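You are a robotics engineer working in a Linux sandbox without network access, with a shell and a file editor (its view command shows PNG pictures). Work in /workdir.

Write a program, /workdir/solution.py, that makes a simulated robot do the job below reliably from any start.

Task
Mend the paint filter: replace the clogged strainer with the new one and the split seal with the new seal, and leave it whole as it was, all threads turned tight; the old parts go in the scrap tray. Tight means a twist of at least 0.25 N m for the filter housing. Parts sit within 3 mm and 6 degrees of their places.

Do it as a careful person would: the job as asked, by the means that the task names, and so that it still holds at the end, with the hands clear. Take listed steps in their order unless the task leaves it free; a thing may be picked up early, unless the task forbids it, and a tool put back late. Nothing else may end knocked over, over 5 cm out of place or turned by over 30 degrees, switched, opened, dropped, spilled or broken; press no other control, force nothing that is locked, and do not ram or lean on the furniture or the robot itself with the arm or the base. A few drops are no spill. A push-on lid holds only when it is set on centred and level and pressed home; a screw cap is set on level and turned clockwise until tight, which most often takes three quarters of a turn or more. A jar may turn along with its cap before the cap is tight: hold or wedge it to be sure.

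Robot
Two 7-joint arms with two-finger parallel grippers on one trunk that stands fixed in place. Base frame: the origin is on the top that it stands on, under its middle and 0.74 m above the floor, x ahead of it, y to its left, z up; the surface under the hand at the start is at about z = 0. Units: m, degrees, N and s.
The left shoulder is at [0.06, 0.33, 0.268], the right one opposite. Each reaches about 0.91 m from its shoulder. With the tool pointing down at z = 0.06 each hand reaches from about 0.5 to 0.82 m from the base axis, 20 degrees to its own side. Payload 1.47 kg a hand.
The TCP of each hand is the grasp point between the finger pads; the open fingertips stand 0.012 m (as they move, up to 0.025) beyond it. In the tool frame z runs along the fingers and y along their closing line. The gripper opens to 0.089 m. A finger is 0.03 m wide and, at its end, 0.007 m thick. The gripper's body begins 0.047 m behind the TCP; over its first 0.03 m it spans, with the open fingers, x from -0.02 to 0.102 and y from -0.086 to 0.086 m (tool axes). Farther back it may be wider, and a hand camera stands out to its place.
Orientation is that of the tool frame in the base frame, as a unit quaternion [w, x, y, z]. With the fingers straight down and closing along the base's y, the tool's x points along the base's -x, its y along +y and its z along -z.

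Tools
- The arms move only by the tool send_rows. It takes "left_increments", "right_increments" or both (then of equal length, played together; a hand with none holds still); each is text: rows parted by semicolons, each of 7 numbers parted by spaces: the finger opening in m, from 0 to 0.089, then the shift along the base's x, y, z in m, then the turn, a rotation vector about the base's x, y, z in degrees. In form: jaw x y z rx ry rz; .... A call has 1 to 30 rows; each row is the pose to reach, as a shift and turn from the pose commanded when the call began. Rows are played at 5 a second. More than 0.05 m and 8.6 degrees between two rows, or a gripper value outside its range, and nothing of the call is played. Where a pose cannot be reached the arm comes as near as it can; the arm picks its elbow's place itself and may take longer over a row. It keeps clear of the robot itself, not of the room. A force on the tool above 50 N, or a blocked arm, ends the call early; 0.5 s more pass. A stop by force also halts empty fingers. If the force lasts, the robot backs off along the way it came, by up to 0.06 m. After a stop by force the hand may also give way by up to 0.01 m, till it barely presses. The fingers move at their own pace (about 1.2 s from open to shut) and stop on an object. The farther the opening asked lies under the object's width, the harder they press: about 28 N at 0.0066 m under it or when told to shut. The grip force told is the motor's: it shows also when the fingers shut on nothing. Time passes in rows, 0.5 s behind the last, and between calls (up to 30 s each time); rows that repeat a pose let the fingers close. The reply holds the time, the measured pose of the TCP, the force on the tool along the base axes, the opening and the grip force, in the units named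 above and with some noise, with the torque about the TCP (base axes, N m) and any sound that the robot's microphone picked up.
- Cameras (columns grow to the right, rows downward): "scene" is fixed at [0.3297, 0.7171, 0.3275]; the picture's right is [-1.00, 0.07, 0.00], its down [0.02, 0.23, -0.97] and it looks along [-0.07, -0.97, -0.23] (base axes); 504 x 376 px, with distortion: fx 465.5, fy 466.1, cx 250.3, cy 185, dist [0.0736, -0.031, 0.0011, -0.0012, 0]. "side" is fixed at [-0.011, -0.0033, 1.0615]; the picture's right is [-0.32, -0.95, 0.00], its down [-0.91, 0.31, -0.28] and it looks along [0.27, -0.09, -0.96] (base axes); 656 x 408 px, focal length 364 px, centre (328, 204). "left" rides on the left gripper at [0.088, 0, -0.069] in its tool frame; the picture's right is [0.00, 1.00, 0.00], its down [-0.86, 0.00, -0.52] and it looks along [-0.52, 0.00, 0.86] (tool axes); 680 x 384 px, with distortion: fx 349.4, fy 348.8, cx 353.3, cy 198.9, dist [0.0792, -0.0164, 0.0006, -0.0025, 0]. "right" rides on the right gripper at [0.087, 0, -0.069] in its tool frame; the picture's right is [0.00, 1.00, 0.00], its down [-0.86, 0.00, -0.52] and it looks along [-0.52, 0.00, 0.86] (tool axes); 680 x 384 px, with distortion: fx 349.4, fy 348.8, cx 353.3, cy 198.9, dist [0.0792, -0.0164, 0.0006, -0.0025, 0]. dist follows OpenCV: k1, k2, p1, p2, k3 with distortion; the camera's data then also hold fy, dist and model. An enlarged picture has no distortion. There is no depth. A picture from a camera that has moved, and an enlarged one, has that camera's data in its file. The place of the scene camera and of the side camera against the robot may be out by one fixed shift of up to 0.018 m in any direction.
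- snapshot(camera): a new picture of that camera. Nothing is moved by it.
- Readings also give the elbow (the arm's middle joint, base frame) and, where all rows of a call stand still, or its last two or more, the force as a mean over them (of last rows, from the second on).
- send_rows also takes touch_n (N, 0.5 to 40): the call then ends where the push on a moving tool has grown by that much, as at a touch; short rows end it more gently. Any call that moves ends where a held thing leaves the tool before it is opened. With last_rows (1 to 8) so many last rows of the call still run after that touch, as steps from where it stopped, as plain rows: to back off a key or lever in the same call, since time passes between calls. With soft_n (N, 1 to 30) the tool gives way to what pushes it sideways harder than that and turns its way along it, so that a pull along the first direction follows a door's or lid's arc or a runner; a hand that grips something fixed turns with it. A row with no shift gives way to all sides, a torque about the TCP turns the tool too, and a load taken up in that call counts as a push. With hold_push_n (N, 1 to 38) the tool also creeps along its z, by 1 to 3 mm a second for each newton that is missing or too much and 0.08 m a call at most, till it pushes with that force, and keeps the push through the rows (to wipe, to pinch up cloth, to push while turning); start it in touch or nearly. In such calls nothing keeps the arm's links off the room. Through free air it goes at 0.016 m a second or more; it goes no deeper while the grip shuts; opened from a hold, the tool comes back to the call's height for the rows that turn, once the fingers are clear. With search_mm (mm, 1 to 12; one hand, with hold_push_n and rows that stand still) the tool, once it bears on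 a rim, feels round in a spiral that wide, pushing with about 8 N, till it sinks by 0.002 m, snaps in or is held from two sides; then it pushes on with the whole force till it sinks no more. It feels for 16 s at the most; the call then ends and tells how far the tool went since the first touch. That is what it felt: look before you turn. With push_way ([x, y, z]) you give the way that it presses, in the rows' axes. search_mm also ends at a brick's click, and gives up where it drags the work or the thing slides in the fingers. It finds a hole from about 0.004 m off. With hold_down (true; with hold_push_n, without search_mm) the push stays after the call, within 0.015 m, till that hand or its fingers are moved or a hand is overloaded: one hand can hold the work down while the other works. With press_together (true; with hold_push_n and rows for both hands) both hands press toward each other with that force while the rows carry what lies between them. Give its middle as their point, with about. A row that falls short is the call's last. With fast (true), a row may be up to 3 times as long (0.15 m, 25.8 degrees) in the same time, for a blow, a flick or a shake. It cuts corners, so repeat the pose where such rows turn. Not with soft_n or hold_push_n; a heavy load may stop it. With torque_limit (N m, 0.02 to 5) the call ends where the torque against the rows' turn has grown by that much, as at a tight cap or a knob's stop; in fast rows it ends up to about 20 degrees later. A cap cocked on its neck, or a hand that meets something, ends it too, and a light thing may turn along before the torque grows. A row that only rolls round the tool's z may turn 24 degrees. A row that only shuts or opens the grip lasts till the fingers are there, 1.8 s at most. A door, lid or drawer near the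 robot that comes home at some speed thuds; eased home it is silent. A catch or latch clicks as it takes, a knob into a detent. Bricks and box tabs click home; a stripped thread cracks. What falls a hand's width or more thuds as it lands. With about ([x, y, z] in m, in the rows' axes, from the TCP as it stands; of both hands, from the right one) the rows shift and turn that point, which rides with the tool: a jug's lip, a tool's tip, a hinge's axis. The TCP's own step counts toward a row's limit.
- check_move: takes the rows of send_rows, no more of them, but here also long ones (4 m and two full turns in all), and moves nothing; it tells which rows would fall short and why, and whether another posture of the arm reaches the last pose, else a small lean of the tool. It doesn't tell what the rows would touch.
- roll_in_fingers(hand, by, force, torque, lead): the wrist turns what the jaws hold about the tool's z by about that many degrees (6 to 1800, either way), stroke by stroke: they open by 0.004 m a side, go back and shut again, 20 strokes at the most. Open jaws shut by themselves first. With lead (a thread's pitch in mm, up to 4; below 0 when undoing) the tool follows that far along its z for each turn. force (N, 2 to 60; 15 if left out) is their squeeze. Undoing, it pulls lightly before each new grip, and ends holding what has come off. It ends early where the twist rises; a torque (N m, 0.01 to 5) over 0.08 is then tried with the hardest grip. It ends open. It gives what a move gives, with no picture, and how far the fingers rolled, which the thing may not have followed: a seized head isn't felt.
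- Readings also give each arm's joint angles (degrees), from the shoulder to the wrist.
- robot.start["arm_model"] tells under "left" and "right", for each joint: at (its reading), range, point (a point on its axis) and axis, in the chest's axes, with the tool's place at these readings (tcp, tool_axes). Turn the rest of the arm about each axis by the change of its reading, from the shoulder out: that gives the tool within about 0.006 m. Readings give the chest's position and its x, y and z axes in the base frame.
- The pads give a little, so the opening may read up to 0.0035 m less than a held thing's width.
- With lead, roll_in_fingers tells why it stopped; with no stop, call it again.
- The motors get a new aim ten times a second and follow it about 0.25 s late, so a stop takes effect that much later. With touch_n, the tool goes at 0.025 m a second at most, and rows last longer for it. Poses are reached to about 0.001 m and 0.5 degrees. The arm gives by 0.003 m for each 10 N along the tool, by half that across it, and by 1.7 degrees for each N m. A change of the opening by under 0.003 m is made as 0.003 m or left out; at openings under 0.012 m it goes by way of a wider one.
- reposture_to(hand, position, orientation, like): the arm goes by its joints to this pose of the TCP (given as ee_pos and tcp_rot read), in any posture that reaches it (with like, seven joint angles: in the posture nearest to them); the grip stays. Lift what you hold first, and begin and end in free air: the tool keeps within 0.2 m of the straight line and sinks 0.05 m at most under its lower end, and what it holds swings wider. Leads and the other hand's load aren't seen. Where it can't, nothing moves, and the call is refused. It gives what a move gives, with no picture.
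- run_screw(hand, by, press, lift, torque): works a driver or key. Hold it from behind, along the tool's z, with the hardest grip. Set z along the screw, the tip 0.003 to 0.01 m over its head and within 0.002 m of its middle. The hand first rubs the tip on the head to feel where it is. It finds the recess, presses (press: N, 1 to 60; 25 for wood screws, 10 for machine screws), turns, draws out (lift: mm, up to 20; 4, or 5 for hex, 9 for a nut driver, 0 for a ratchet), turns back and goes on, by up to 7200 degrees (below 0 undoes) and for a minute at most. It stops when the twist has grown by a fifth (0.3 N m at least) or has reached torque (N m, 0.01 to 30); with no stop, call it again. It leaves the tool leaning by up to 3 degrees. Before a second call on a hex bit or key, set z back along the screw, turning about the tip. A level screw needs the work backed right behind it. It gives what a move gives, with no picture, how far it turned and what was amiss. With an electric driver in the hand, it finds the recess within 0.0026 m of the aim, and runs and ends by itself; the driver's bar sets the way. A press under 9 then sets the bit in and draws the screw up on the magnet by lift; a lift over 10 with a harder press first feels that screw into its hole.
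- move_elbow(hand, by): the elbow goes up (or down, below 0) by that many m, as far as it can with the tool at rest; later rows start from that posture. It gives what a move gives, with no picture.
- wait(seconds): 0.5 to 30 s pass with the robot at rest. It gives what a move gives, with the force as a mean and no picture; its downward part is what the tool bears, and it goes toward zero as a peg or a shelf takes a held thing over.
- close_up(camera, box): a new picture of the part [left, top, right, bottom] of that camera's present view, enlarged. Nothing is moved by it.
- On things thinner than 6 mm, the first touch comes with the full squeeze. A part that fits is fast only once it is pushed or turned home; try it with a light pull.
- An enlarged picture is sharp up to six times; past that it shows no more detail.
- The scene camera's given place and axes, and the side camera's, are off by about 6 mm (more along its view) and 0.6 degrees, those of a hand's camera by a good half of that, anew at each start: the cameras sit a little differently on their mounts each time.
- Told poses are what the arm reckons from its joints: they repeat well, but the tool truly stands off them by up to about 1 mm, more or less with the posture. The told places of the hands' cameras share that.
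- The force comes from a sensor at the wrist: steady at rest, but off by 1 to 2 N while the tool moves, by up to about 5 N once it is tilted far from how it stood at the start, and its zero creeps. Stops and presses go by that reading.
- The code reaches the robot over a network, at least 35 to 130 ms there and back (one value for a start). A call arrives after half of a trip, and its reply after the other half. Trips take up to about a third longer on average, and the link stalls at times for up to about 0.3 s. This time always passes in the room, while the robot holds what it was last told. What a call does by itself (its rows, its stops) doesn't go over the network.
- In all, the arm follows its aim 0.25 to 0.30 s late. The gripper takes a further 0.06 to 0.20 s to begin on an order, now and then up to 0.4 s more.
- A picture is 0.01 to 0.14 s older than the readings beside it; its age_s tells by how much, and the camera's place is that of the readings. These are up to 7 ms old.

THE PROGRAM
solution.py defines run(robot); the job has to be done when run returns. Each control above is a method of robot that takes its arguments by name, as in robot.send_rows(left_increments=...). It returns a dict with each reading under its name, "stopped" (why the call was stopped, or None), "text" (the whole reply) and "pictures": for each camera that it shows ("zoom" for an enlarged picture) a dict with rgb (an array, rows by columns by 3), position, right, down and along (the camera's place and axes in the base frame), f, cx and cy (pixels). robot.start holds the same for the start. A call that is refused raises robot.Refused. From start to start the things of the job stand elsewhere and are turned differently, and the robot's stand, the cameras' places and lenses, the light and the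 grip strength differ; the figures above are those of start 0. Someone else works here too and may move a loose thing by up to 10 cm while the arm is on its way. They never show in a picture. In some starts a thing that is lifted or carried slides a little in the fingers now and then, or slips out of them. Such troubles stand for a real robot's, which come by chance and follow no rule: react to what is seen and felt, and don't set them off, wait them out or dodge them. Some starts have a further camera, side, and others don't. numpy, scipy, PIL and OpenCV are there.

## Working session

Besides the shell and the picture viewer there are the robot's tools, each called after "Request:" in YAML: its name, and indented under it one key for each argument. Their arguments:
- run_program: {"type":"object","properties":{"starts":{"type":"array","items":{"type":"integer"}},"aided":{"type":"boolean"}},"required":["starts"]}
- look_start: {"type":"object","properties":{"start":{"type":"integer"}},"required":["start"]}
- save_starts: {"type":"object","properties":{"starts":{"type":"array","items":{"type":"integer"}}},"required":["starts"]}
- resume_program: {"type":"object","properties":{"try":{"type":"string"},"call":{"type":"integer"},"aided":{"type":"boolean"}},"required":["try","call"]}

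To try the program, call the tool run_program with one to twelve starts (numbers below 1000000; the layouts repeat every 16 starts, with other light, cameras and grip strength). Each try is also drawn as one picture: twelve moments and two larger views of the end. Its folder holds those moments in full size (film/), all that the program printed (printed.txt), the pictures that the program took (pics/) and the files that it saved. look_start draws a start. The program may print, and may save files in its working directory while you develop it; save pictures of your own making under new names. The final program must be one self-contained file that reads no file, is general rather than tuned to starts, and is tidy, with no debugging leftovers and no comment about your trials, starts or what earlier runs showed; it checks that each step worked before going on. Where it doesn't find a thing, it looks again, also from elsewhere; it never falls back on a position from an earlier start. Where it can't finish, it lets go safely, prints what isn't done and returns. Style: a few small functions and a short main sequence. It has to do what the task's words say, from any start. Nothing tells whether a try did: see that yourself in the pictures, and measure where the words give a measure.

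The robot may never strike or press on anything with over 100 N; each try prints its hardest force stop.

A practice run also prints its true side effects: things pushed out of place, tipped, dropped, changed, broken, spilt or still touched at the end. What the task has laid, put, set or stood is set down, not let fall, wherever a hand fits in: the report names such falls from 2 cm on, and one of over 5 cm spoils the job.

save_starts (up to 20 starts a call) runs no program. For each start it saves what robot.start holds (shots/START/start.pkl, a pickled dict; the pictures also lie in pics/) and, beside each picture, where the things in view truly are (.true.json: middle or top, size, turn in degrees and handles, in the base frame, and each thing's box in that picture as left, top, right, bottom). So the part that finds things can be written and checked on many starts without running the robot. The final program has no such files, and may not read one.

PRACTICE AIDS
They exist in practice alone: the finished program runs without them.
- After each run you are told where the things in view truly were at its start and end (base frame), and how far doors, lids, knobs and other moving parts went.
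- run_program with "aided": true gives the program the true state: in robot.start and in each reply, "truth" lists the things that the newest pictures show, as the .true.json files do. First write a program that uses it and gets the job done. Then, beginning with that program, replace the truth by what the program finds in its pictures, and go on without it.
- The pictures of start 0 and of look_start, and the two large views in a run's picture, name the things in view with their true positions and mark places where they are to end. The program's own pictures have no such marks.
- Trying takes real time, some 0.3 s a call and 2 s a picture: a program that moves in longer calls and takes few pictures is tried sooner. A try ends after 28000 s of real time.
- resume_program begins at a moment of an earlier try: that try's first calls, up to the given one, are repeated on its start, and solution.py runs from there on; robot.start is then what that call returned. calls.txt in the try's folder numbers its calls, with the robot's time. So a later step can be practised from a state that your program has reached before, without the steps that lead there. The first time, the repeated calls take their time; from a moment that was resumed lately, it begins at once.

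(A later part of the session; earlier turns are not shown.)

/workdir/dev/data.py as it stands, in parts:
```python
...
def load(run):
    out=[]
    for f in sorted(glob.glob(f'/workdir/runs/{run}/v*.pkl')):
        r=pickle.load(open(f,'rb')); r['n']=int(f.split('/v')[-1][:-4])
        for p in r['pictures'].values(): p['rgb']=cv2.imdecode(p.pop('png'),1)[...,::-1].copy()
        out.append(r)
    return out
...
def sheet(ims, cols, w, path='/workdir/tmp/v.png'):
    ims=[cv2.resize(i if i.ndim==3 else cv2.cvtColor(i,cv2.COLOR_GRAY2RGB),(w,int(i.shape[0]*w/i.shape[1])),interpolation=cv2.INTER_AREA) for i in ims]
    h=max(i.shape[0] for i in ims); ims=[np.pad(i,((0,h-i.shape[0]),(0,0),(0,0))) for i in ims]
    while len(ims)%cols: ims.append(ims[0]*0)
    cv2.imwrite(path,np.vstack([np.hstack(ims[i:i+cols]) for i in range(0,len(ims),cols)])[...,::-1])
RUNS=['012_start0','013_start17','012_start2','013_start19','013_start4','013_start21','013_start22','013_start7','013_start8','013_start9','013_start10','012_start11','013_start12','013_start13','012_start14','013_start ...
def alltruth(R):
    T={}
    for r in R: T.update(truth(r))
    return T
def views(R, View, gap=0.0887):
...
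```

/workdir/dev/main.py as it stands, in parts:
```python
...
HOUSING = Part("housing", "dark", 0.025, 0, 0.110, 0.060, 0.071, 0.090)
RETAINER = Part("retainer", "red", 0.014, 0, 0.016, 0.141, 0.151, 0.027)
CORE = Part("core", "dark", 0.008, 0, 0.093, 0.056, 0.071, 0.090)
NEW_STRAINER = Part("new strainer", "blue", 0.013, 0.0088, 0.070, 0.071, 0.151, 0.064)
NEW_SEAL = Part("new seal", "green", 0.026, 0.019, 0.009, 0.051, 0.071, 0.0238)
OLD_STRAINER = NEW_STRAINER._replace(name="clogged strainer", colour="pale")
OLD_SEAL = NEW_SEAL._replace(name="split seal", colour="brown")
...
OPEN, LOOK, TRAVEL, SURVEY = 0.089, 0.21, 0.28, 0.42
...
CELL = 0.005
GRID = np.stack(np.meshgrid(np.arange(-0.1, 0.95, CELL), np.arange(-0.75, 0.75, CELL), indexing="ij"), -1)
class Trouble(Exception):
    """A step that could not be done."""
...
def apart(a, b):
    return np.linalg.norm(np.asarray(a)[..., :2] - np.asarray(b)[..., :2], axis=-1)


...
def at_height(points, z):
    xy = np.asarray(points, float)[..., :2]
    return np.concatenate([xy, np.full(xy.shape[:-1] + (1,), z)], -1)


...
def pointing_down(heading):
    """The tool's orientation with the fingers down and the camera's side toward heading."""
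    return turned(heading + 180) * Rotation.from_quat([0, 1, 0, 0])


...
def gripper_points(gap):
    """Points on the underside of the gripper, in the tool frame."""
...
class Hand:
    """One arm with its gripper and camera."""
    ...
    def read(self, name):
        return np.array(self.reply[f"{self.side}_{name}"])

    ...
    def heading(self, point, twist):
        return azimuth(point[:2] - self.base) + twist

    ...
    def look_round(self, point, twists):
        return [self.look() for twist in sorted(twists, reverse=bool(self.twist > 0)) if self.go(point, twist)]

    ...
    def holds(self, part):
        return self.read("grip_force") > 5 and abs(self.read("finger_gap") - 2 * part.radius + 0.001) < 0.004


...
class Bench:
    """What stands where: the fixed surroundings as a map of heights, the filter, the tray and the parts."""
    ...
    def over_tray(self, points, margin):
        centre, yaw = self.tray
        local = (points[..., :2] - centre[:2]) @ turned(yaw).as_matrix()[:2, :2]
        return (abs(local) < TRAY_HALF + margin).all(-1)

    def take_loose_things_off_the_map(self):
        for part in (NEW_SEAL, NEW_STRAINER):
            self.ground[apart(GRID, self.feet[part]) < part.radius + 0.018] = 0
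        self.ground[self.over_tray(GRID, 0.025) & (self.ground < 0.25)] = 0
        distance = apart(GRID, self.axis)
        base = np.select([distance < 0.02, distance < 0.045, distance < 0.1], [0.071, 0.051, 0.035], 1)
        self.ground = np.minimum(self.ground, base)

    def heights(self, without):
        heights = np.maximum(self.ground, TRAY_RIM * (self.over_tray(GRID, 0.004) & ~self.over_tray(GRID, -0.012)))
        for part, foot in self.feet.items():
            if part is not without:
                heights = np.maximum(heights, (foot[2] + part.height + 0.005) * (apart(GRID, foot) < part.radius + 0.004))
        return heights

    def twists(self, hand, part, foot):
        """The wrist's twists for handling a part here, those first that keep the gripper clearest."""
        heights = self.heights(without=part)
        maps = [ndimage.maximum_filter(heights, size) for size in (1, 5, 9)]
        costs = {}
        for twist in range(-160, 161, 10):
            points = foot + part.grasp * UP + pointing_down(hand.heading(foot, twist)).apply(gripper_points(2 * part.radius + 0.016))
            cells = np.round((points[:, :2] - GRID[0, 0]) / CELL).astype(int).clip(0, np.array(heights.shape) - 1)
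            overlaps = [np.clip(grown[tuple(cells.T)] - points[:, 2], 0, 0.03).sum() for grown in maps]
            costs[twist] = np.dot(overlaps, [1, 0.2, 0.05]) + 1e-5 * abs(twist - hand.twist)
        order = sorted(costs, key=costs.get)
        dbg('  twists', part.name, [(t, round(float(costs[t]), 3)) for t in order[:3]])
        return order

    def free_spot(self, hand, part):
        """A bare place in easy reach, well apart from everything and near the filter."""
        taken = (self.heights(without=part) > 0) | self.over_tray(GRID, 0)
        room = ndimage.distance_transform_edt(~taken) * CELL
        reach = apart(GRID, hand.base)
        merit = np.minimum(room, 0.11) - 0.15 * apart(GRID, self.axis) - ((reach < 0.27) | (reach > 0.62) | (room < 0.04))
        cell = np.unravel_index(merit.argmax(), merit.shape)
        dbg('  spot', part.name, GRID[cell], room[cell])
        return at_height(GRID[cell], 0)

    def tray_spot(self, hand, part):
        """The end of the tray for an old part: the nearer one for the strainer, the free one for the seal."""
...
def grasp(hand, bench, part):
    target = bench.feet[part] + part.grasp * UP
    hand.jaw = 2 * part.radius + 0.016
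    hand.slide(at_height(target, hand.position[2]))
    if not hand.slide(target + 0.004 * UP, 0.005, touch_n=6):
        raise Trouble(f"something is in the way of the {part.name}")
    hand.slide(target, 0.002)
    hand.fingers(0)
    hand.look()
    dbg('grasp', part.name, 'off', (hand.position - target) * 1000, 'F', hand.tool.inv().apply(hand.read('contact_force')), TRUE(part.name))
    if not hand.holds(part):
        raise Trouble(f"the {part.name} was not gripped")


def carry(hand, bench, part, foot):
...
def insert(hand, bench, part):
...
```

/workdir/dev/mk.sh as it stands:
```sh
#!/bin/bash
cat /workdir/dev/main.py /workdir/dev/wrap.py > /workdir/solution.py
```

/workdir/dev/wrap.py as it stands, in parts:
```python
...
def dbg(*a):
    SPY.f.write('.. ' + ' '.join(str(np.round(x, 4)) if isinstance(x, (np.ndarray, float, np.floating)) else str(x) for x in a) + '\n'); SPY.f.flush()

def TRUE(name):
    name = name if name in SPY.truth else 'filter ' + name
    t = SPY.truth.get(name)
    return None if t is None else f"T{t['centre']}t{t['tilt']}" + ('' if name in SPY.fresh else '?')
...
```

```bash
cd /workdir; grep -E "^(\.\.|>>)|roll_in|REFUSED" runs/014_start5/log.txt | sed -E 's/np\.float64//g; s/array//g' | cut -c1-330; cat runs/014_start5/printed.txt
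```

```text
..   cand housing [0.365 0.09  0.06 ] 0.5365 0.4294 5
..   cand housing [ 0.375 -0.235  0.06 ] 0.4585 0.171 5
..   cand housing [ 0.3  -0.3   0.06] 0.4528 0.2308 4
..   cand new seal [0.28 0.21 0.  ] 0.9099 0.5733 5
..   cand new seal [0.255 0.235 0.   ] 0.2487 0.2522 5
..   cand new seal [0.285 0.245 0.   ] 0.2283 0.1543 3
..   cand new seal [0.315 0.21  0.   ] 0.1706 0.2506 5
..   cand new seal [0.28  0.175 0.   ] 0.1666 0.2897 6
..   cand new seal [0.245 0.205 0.   ] 0.1602 0.2034 5
..   cand new strainer [-0.1   -0.055  0.   ] 0.2704 0.2082 2
..   cand new strainer [0.525 0.145 0.   ] 0.2022 0.5177 6
..   cand new strainer [-0.03  -0.005  0.   ] 0.1951 0.1964 4
..   cand new strainer [-0.1   0.05  0.  ] 0.1896 0.1901 2
..   cand new strainer [-0.07  -0.055  0.   ] 0.1747 0.1406 2
..   cand new strainer [ 0.005 -0.005  0.   ] 0.1373 0.1814 4
..   tray [0.422 0.398 0.   ] 153 0.8304
.. survey ('housing', ([0.373, 0.09 , 0.06 ]), 'T[0.375, 0.092, 0.117]t0') ('new seal', ([0.281, 0.207, 0.   ]), 'T[0.282, 0.211, 0.005]t0') ('new strainer', ([0.527, 0.148, 0.   ]), 'T[0.528, 0.148, 0.035]t0') (([0.422, 0.398, 0.   ]), 153) T[0.424, 0.398, 0.018]t0?
.. axis [0.3743 0.0924 0.06  ] bias [0.001  0.0046 0.    ] [-0.0043  0.002   0.0043 -0.002 ] T[0.375, 0.092, 0.117]t0
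.. axis [0.3743 0.0923 0.06  ] bias [0.0012 0.0048 0.    ] [ 0.0002 -0.      0.0004 -0.     -0.0004 -0.     -0.0002  0.0002] T[0.375, 0.092, 0.117]t0
..   twists housing [(-60, 0.01), (-140, 0.011), (-130, 0.011)]
.. grasp housing off [ 0.4  -0.55  0.7 ] F [ 0.2728 -0.2363  0.1994] T[0.375, 0.092, 0.117]t0
#59 t=153.4 roll_in_fingers ['left', -900, (-1.5), 30] p=[0.3744, 0.0924, 0.1542] F=[0.2, -0.4, -0.3] Tz=-0.01 gap=0.074 g=0.0 q=[13, -10, 23, 140, 6, 49, 116] fingers rolled: -900.0 | strokes: 6
#60 t=186.7 roll_in_fingers ['left', -900, (-1.5), 30] p=[0.3737, 0.0949, 0.1599] F=[0.1, -0.2, -2.8] Tz=-0.01 gap=0.0484 g=27.5 q=[8, -11, 28, 139, 8, 50, 154] fingers rolled: -400.0 | strokes: 3 | stopped: it has come off its thread and is still held
..   spot housing [0.21 0.01] 0.1098
.. lifted housing inhand [-1.3 -0.2 33.6] tilt 1 gap 0.0484
..   twists housing [(150, 0.0), (160, 0.0), (140, 0.0)]
.. carried housing inhand [-0.8  0.2 34. ] tilt 1 gap 0.0484
.. touch housing [-0.3 -0.1  1.1]
.. released housing [0.21 0.01 0.  ] T[0.209, 0.008, 0.057]t0
..   twists retainer [(60, 0.007), (50, 0.007), (40, 0.008)]
.. grasp retainer off [-0.1   0.55  0.3 ] F [0.3305 0.2466 0.0996] T[0.375, 0.093, 0.152]t0
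..   spot retainer [ 0.26 -0.12] 0.1097
.. lifted retainer inhand [ 0.5  1.1 16.5] tilt 0 gap 0.0276
..   twists retainer [(100, 0.0), (110, 0.001), (120, 0.001)]
.. carried retainer inhand [ 0.2  0.2 16.2] tilt 0 gap 0.0276
.. touch retainer [ 0.1 -0.3  0.5]
.. released retainer [ 0.26 -0.12  0.  ] T[0.26, -0.12, 0.011]t0
..   twists clogged strainer [(-130, 0.017), (50, 0.018), (-140, 0.019)]
.. grasp clogged strainer off [-0.3  -0.25  0.3 ] F [ 0.2638 -0.2458 -0.0021] T[0.375, 0.092, 0.107]t1
.. lifted clogged strainer inhand [-0.9 -0.2 28.5] tilt 0 gap 0.0264
..   twists clogged strainer [(-50, 0.001), (-20, 0.001), (-10, 0.001)]
.. carried clogged strainer inhand [-0.6 -0.3 28.5] tilt 1 gap 0.0264
.. touch clogged strainer [-0.2227 -0.3376 -0.4   ]
.. released clogged strainer [0.3801 0.4193 0.004 ] T[0.38, 0.42, 0.039]t0
..   twists core [(-60, 0.0), (-70, 0.0), (-80, 0.0)]
.. grasp core off [-0.3  -0.15  0.6 ] F [0.5066 0.0378 0.3033] T[0.375, 0.092, 0.104]t0
..   spot core [ 0.135 -0.13 ] 0.1101
.. lifted core inhand [ 0.1  0.  42.9] tilt 0 gap 0.016
..   twists core [(-70, 0.0), (-80, 0.0), (-90, 0.0)]
.. carried core inhand [-0.9 -0.2 43.1] tilt 0 gap 0.016
.. touch core [ 0.6 -0.8  0.6]
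.. released core [ 0.135 -0.13   0.   ] T[0.136, -0.131, 0.048]t0
..   twists split seal [(-140, 0.005), (-150, 0.005), (-60, 0.006)]
.. grasp split seal off [0.8  0.15 0.2 ] F [-0.1765 -0.5112  0.2958] T[0.375, 0.092, 0.056]t0
.. lifted split seal inhand [ 0.6 -0.2 19.5] tilt 1 gap 0.0508
..   twists split seal [(-10, 0.043), (-60, 0.043), (-30, 0.05)]
.. carried split seal inhand [ 0.9  0.4 19.6] tilt 0 gap 0.0508
.. touch split seal [ 0.1058 -0.5643  0.4   ]
.. released split seal [0.4523 0.3826 0.004 ] T[0.453, 0.382, 0.009]t0
..   twists new seal [(-10, 0.0), (-20, 0.0), (0, 0.0)]
..   cand new seal [0.2786 0.2092 0.    ] 0.8696 0.5518 2
..   cand new seal [0.2826 0.1772 0.    ] 0.2174 0.097 2
..   cand new seal [0.2466 0.2132 0.    ] 0.2174 0.0987 2
..   cand new seal [0.3066 0.2372 0.    ] 0.2174 0.0998 2
..   cand new seal [0.3186 0.1972 0.    ] 0.2174 0.0989 2
..   cand new seal [0.2666 0.2492 0.    ] 0.211 0.0934 2
.. locate new seal guess [0.2806 0.2072 0.    ] [0.282  0.2112 0.    ] [0.2816 0.2116 0.    ] 0.5455 0.5539 T[0.282, 0.211, 0.005]t0
.. grasp new seal off [0.4 0.2 0.6] F [0.3912 0.3271 0.5   ] T[0.282, 0.212, 0.005]t0
>> MOVED new seal [0.282, 0.212, 0.005] -> [0.282, 0.212, 0.26] yaw -27.0->-27.0
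.. lifted new seal inhand [-0.2 -0.2 19. ] tilt 0 gap 0.0508
..   twists new seal [(-140, 0.006), (-150, 0.006), (-60, 0.007)]
.. carried new seal inhand [-0.5 -0.6 19.4] tilt 0 gap 0.0508
.. entry new seal inhand [-0.4 -0.1 20.1] tilt 0 gap 0.0508
.. touch new seal [0.1  0.05 0.4 ]
.. released new seal [0.3743 0.0923 0.051 ] T[0.375, 0.092, 0.056]t0
..   twists core [(-110, 0.0), (-100, 0.0), (-90, 0.001)]
..   cand core [ 0.137 -0.128  0.   ] 0.7543 0.4177 2
..   cand core [ 0.105 -0.124  0.   ] 0.3564 0.1502 2
..   cand core [ 0.209 -0.016  0.   ] 0.3238 0.1915 2
..   cand core [ 0.165 -0.14   0.   ] 0.27 0.1793 2
..   cand core [ 0.037 -0.064  0.   ] 0.2336 0.1256 1
..   cand core [ 0.069 -0.248  0.   ] 0.2204 0.1068 2
.. locate core guess [ 0.135 -0.13   0.   ] [ 0.1363 -0.1307  0.    ] [ 0.1353 -0.1307  0.    ] 0.3895 0.4285 T[0.136, -0.131, 0.048]t0
.. grasp core off [-0.1 -0.5 -0.3] F [-0.2278 -0.669   0.1027] T[0.136, -0.131, 0.048]t0
.. lifted core inhand [-0.1  0.3 42.5] tilt 0 gap 0.016
..   twists core [(-110, 0.0), (-120, 0.0), (-100, 0.0)]
.. carried core inhand [ 0.1  0.2 42.3] tilt 0 gap 0.016
.. entry core inhand [-0.8  0.1 42.6] tilt 0 gap 0.016
.. touch core [-0.6  -0.05  0.  ]
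.. released core [0.3743 0.0923 0.056 ] T[0.375, 0.093, 0.104]t0
..   twists new strainer [(130, 0.151), (140, 0.208), (150, 0.216)]
..   cand new strainer [0.5247 0.1504 0.    ] 0.3436 0.4589 2
..   cand new strainer [0.4247 0.0824 0.    ] 0.126 0.1268 2
..   cand new strainer [0.4007 0.0584 0.    ] 0.1059 0.1567 2
..   cand new strainer [0.5807 0.0544 0.    ] 0.0832 0.1887 1
..   cand new strainer [0.6527 0.2424 0.    ] 0.0768 0.1133 2
..   cand new strainer [0.5447 0.1184 0.    ] 0.061 0.1918 2
.. locate new strainer guess [0.5267 0.1484 0.    ] [0.5288 0.148  0.    ] [0.5276 0.1488 0.    ] 0.4179 0.4725 T[0.528, 0.148, 0.035]t0
.. grasp new strainer off [-0.2 -0.7  0.2] F [-0.7862 -0.4816  0.    ] T[0.528, 0.148, 0.035]t0
>> MOVED new strainer [0.528, 0.148, 0.035] -> [0.529, 0.148, 0.25] yaw -92.0->-92.0
.. lifted new strainer inhand [ 0.2  0.6 29.6] tilt 0 gap 0.026
..   twists new strainer [(-130, 0.018), (50, 0.018), (-140, 0.019)]
.. carried new strainer inhand [ 0.8 -0.  28.9] tilt 0 gap 0.026
.. entry new strainer inhand [ 0.1 -0.1 29.2] tilt 0 gap 0.026
.. touch new strainer [ 0.5  -0.45  0.2 ]
.. released new strainer [0.3743 0.0923 0.071 ] T[0.374, 0.092, 0.106]t0
..   twists retainer [(-130, 0.0), (-120, 0.0), (-110, 0.0)]
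..   cand retainer [ 0.258 -0.122  0.   ] 0.8696 0.5213 2
.. locate retainer guess [ 0.26 -0.12  0.  ] [ 0.2596 -0.1199  0.    ] [ 0.2602 -0.1201  0.    ] 0.5325 0.4873 T[0.26, -0.12, 0.011]t0
.. grasp retainer off [-0.4 -0.1  0.6] F [-0.2862 -0.6466 -0.0014] T[0.26, -0.12, 0.011]t0
.. lifted retainer inhand [-0.4 -0.2 14.8] tilt 0 gap 0.0276
..   twists retainer [(-120, 0.006), (-140, 0.006), (-130, 0.006)]
.. carried retainer inhand [-0.7 -0.  15.7] tilt 0 gap 0.0276
.. entry retainer inhand [-0.8  0.2 15. ] tilt 0 gap 0.0276
.. touch retainer [ 0.2  -0.25 -0.7 ]
.. released retainer [0.3743 0.0923 0.141 ] T[0.375, 0.092, 0.152]t0
..   twists housing [(-160, 0.0), (-60, 0.001), (-50, 0.001)]
..   cand housing [0.204 0.    0.   ] 0.6571 0.3253 2
..   cand housing [0.192 0.028 0.   ] 0.5308 0.1216 2
..   cand housing [0.336 0.092 0.   ] 0.4164 0.1877 2
..   cand housing [ 0.232 -0.012  0.   ] 0.3934 0.1224 2
..   cand housing [0.32 0.06 0.  ] 0.3641 0.11 2
..   cand housing [0.312 0.02  0.   ] 0.3519 0.1175 1
.. locate housing guess [0.21 0.01 0.  ] [0.2085 0.0083 0.    ] [0.2091 0.0081 0.    ] 0.3174 0.3279 T[0.209, 0.008, 0.057]t0
.. grasp housing off [-0.2  0.2  0.3] F [-0.5661 -0.0012  0.3994] T[0.209, 0.008, 0.057]t0
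.. lifted housing inhand [-1.1 -0.6 34.1] tilt 0 gap 0.0492
..   twists housing [(-60, 0.01), (-140, 0.011), (-130, 0.011)]
.. carried housing inhand [-1.1 -0.2 34.3] tilt 0 gap 0.0492
.. entry housing inhand [-0.5  0.1 33.8] tilt 0 gap 0.0492
.. touch housing [ 0.2  -0.65  5.6 ]
#311 t=772.3 roll_in_fingers ['left', 900, (1.5), 30, 0.5] p=[0.3747, 0.092, 0.1525] F=[0.1, -0.7, -0.1] Tz=-0.01 gap=0.074 g=0.0 q=[26, -8, 10, 139, 3, 50, -62] fingers rolled: 900.0 | strokes: 7
#312 t=799.7 roll_in_fingers ['left', 900, (1.5), 30, 0.5] p=[0.3755, 0.0915, 0.1522] F=[0.0, -0.7, 0.0] Tz=-0.01 gap=0.0744 g=0.0 q=[22, -8, 15, 139, 3, 49, -4] fingers rolled: 167.0 | strokes: 4 | stopped: the twist at the wrist rose to the torque asked for
.. released housing [0.3743 0.0923 0.06  ] T[0.375, 0.092, 0.117]t0
```

View /workdir/runs/014_start5/film.png

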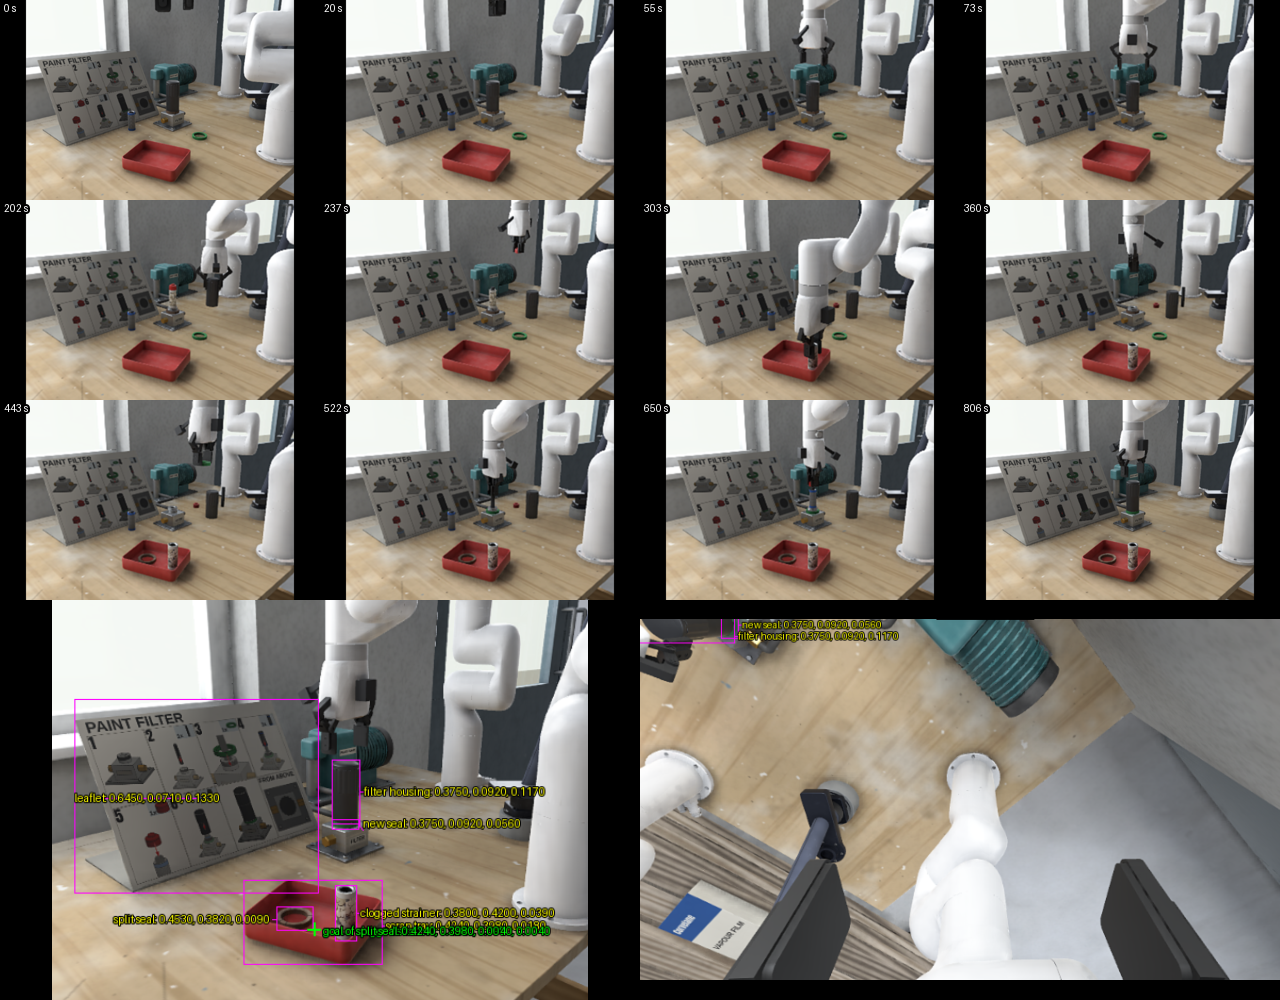

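```bash
cd /workdir; ls -l --time-style=full-iso runs/014_start5/{v000.pkl,log.txt,film.png} runs/014_start0/{v000.pkl,log.txt,film.png} solution.py | cut -c30-; cat > dev/sum.sh <<'E'
#!/bin/bash
grep -E "^(\.\.|>>)|roll_in|REFUSED|reach|left the tool|limit|blocked|sound|thud" /workdir/runs/$1/log.txt | grep -vE "^\.\.   (cand|twists|tray)|^\.\. (survey)" | sed -E 's/np\.float64//g; s/array//g; s/ +/ /g; s/ q=\[[^]]*\]//; s/reposture_to \[.(left|right)., \[[^]]*\], \[[^]]*\], \[[^]]*\]\]/repo \1/' | cut -c1-${2:-220}
E
chmod +x dev/sum.sh; dev/sum.sh 014_start0 | grep -E "touch|search|roll|axis|locate|REF|reach|spot"; grep -E "twists" runs/014_start0/log.txt | cut -c1-60 | grep -v ", 0.0[01]*)"; du -sh runs/014_start0
```

```text
223 1970-01-01 00:00:00.000000000 +0000 runs/014_start0/film.png
905 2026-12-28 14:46:26.275660041 +0000 runs/014_start0/log.txt
383 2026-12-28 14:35:06.848508567 +0000 runs/014_start0/v000.pkl
625 1970-01-01 00:00:00.000000000 +0000 runs/014_start5/film.png
754 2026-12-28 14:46:35.107660463 +0000 runs/014_start5/log.txt
875 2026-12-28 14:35:06.479606297 +0000 runs/014_start5/v000.pkl
207 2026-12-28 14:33:06.607621811 +0000 solution.py
.. axis [ 0.2489 -0.2193 0.06 ] bias [ 0.006 -0.0054 0. ] [ 0.0039 0.0071 -0.0039 -0.0071] T[0.25, -0.22, 0.117]t0
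.. axis [ 0.2494 -0.2195 0.06 ] bias [ 0.0065 -0.0055 0. ] [-0.0003 -0.0002 -0.0005 0. 0.0011 -0.0003 -0.0003 0.0005] T[0.25, -0.22, 0.117]t0
#61 t=147.3 roll_in_fingers ['left', -900, (-1.5), 30] p=[0.2494, -0.2198, 0.1532] F=[0.2, -0.3, -0.1] Tz=0.0 gap=0.0744 g=0.1 fingers rolled: -720.0 | strokes: 5
#62 t=212.7 roll_in_fingers ['left', -900, (-1.5), 30] p=[0.2494, -0.2191, 0.1557] F=[0.0, -0.4, -0.2] Tz=-0.01 gap=0.0744 g=0.0 fingers rolled: -720.0 | strokes: 5
#63 t=231.3 roll_in_fingers ['left', -900, (-1.5), 30] p=[0.2488, -0.22, 0.1601] F=[-0.1, -0.6, -2.6] Tz=0.01 gap=0.0499 g=27.4 fingers rolled: -180.0 | strokes: 2 | stopped: it has come off its thread and is still held
.. spot housing [ 0.28 -0.05] 0.1055
.. touch housing [0.2 0.5 2.8]
.. spot retainer [ 0.04 -0.16] 0.0934
.. touch retainer [-0.2 -0.5 0.3]
.. touch clogged strainer [-0.3 0.1 -0.4]
.. spot core [-0.09 -0.2 ] 0.1097
.. touch core [-0.2 -0.4 0.4]
.. touch split seal [-1. 0.2 -0.9]
.. locate new seal guess [ 0.1598 -0.114 0. ] [ 0.157 -0.1196 0. ] [ 0.1578 -0.1188 0. ] 0.5136 0.521 T[0.158, -0.12, 0.005]t0
.. touch new seal [ 0.1 -0.55 0.5 ]
.. locate core guess [-0.09 -0.2 0. ] [-0.0913 -0.1998 0. ] [-0.0915 -0.1998 0. ] 0.3524 0.3865 T[-0.091, -0.201, 0.048]t0
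.. touch core [-0.4 0.15 0.2 ]
.. locate new strainer guess [ 0.3396 -0.216 0. ] [ 0.3377 -0.2176 0. ] [ 0.3363 -0.2156 0. ] 0.392 0.3905 T[0.338, -0.218, 0.035]t0
.. touch new strainer [ 0.1 -0.35 -0.3 ]
.. locate retainer guess [ 0.04 -0.16 0. ] [ 0.0396 -0.1603 0. ] [ 0.0388 -0.1593 0. ] 0.4542 0.4955 T[0.04, -0.161, 0.011]t0
.. touch retainer [-0.2 0.35 0.5 ]
.. locate housing guess [ 0.28 -0.05 0. ] [ 0.2802 -0.0476 0. ] [ 0.2798 -0.0484 0. ] 0.2757 0.2814 T[0.281, -0.048, 0.057]t0
.. touch housing [-0.5 -0.75 4.9 ]
#325 t=778.2 roll_in_fingers ['left', 900, (1.5), 30, 0.5] p=[0.2501, -0.2203, 0.151] F=[0.0, 0.7, -0.2] Tz=-0.02 gap=0.0744 g=0.1 fingers rolled: 900.0 | strokes: 6
#326 t=818.2 roll_in_fingers ['left', 900, (1.5), 30, 0.5] p=[0.2493, -0.22, 0.1492] F=[0.1, 0.8, -0.3] Tz=-0.01 gap=0.0753 g=0.0 fingers rolled: 249.0 | strokes: 6 | stopped: the twist at the wrist rose to the torque as
..   twists clogged strainer [(100, 0.029), (110, 0.03), (80
..   twists clogged strainer [(100, 0.018), (110, 0.026), (-
..   twists split seal [(160, 0.006), (150, 0.006), (70, 0.0
..   twists split seal [(-20, 0.039), (0, 0.049), (-10, 0.05
..   twists new seal [(-10, 0.006), (-20, 0.006), (-30, 0.00
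..   twists new strainer [(160, 0.008), (150, 0.008), (140, 
..   twists new strainer [(100, 0.029), (120, 0.031), (110, 
52M	runs/014_start0
```

```bash
cd /workdir/dev; python3 - <<'E'
s=open('main.py').read()
s=s.replace('''        merit = np.minimum(room, 0.11) - 0.15 * apart(GRID, self.axis) - ((reach < 0.27) | (reach > 0.62) | (room < 0.04))
''','''        awkward = (reach < 0.24) | (reach > 0.62) | (GRID[..., 0] < 0.2) | (room < 0.04)
        merit = np.minimum(room, 0.1) - 0.08 * apart(GRID, self.axis) - awkward
''')
s=s.replace('''    if not hand.holds(part):
        raise Trouble(f"the {part.name} was lost")''','''    if not hand.holds(part):
        hand.look_round(at_height(hand.position, TRAVEL), (-120, 0, 120))
        dbg('LOST', TRUE(part.name))
        raise Trouble(f"the {part.name} was lost")''')
open('main.py','w').write(s)
E
cat > /tmp/h.py <<'E'
import sys,time,pickle,os,types; sys.path.insert(0,'/workdir/dev')
from data import *
import main; from main import *
log=[]
main.dbg=lambda *a: log.append(a)
tiles=[]
for i,run in enumerate(RUNS):
    R=load(run); T=alltruth(R)
    f=f'/workdir/tmp/bench{i}.pkl'
    if not os.path.exists(f) or 'new' in sys.argv: pickle.dump(Bench(views(R[:11],View)).__dict__|{'feet':None},open(f,'wb'))
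    b=Bench.__new__(Bench); b.__dict__=pickle.load(open(f,'rb'))
    b.feet={p:at_height(T[p.name]['centre'],0) for p in (NEW_SEAL,NEW_STRAINER)}
    b.take_loose_things_off_the_map()
    hand=Hand(types.SimpleNamespace(start=R[0]),'left')
    for part in (HOUSING, RETAINER, OLD_STRAINER, CORE, OLD_SEAL): b.feet[part]=at_height(b.axis,part.seat)
    marks=[]; line=''
    def use(part):
        global line
        t=b.twists(hand,part,b.feet[part])[0]; c=log[-1][2][0][1]; marks.append((part,b.feet[part],hand.heading(b.feet[part],t)))
        if c>0.04: line+=f' {part.name}:{c}'
    for part in (HOUSING, RETAINER, OLD_STRAINER, CORE, OLD_SEAL):
        b.feet[part]=b.tray_spot(hand,part) if part in(OLD_STRAINER,OLD_SEAL) else b.free_spot(hand,part)
        if part not in(OLD_STRAINER,OLD_SEAL): line+=f' [{log[-1][3]:.3f}]'
        use(part)
    H=b.heights(None)
    for part in (NEW_SEAL,CORE,NEW_STRAINER):
        use(part); b.feet[part]=at_height(b.axis,part.seat)
    print(i,line)
    im=cv2.applyColorMap((np.sqrt(H/0.45)*255).astype(np.uint8),cv2.COLORMAP_JET)[...,::-1]
    im=cv2.resize(im,None,fx=3,fy=3,interpolation=cv2.INTER_NEAREST)
    for part,f,h in marks:
        for q in (f+pointing_down(h).apply(gripper_points(2*part.radius+0.016))) if part in (NEW_SEAL,NEW_STRAINER,OLD_SEAL) else [f]:
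            c=((q[:2]-GRID[0,0])/CELL*3+1.5).astype(int); im[c[1-1]-1:c[0]+1,c[1]-1:c[1]+1]=255
    tiles.append(im[::-1,::-1][100:-30,140:-200].copy())
sheet(tiles,4,480)
E
python3 /tmp/h.py
```

```text
0  [0.100] [0.100] [0.100] split seal:0.052
1  [0.103] [0.100] [0.100] new seal:0.051
2  [0.103] [0.100] clogged strainer:0.225 [0.100] split seal:0.105 new seal:0.125
3  [0.101] [0.079] [0.080]
4  [0.100] [0.099] [0.098] split seal:0.074
5  [0.101] [0.103] [0.100] split seal:0.043 new strainer:0.14
6  [0.097] [0.100] clogged strainer:0.055 [0.084] split seal:0.062 new seal:0.054 new strainer:0.085
7  [0.100] [0.098] clogged strainer:0.273 [0.100] split seal:0.193
8  [0.101] [0.103] [0.100] split seal:0.07 new seal:0.236 new strainer:0.05
9  [0.100] [0.100] [0.100]
10  [0.100] [0.100] [0.102] new strainer:0.056
11  [0.100] [0.094] [0.063] new seal:0.058
12  [0.101] [0.100] [0.080] new strainer:0.088
13  [0.103] [0.101] [0.092] split seal:0.047 new seal:0.048
14  [0.100] [0.100] [0.100] new seal:0.154
15  [0.100] [0.100] [0.097]
```

View /workdir/tmp/v.png

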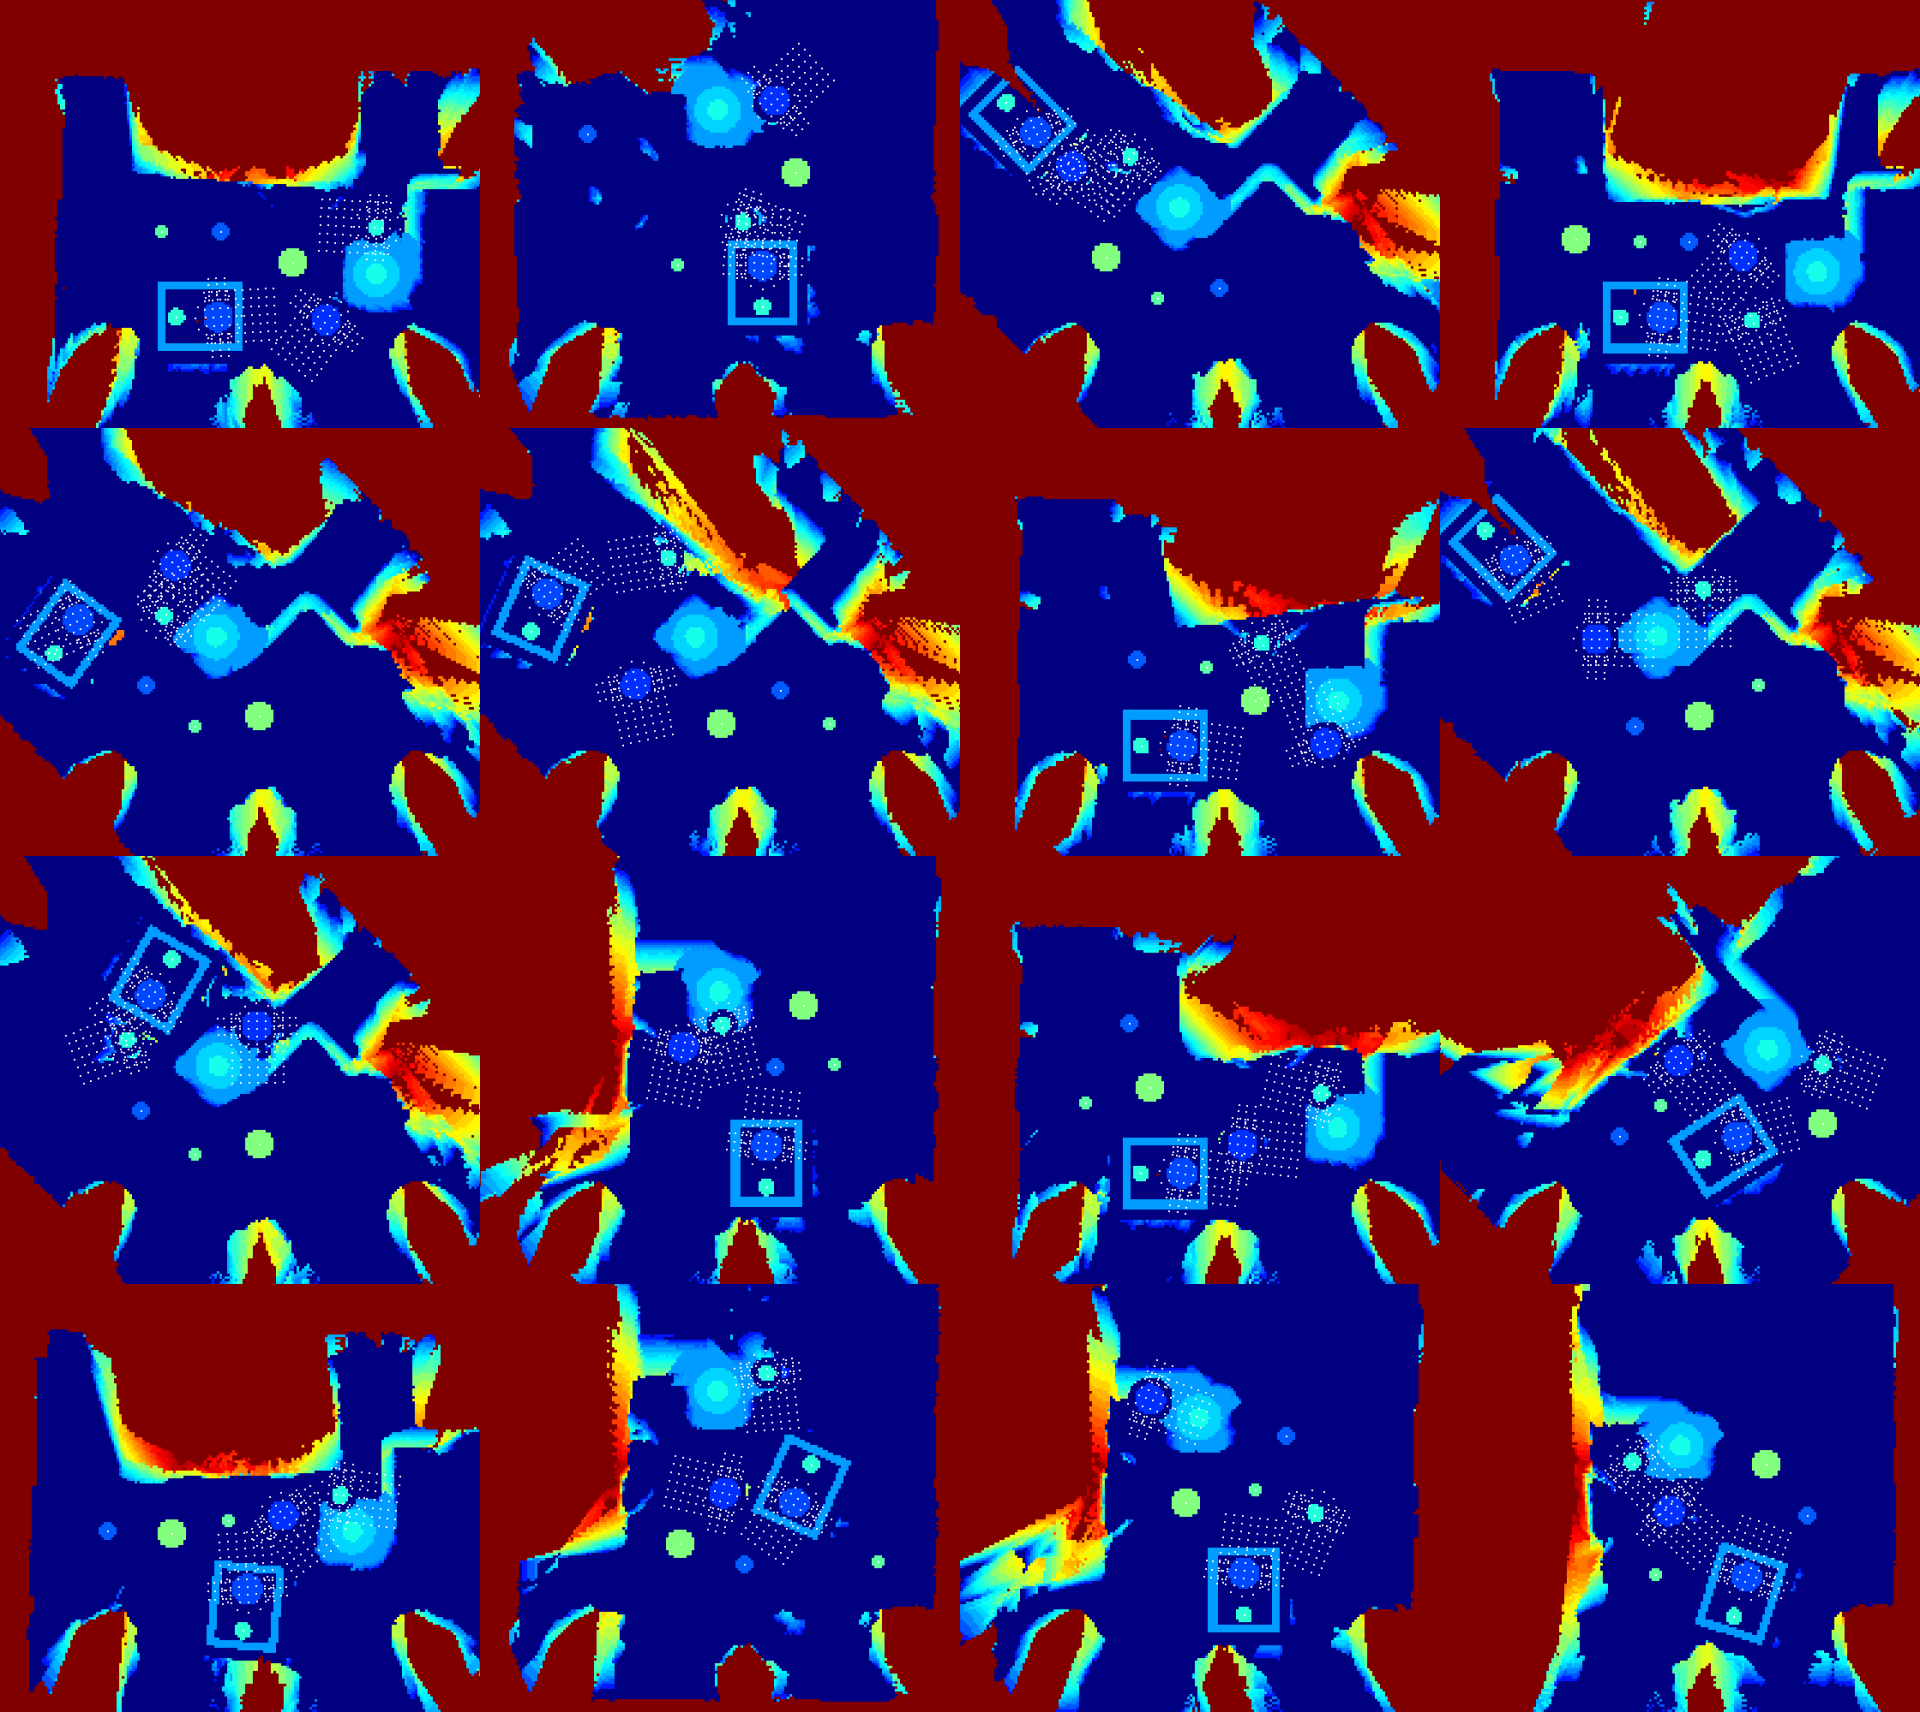

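```bash
cd /workdir/dev; python3 - <<'E'
s=open('main.py').read()
s=s.replace('''        maps = [ndimage.maximum_filter(heights, size) for size in (1, 5, 9)]
''','''        maps = [ndimage.maximum_filter(heights * scale, size) for size, scale in ((1, 1), (5, 1.15), (9, 1.3))]
''')
s=s.replace('''        self.ground[self.over_tray(GRID, 0.025) & (self.ground < 0.25)] = 0
''','''        self.ground[self.over_tray(GRID, 0.012) | self.over_tray(GRID, 0.025) & (self.ground < 0.25)] = 0
''')
open('main.py','w').write(s)
E
./mk.sh
```

```text
(no output)
```

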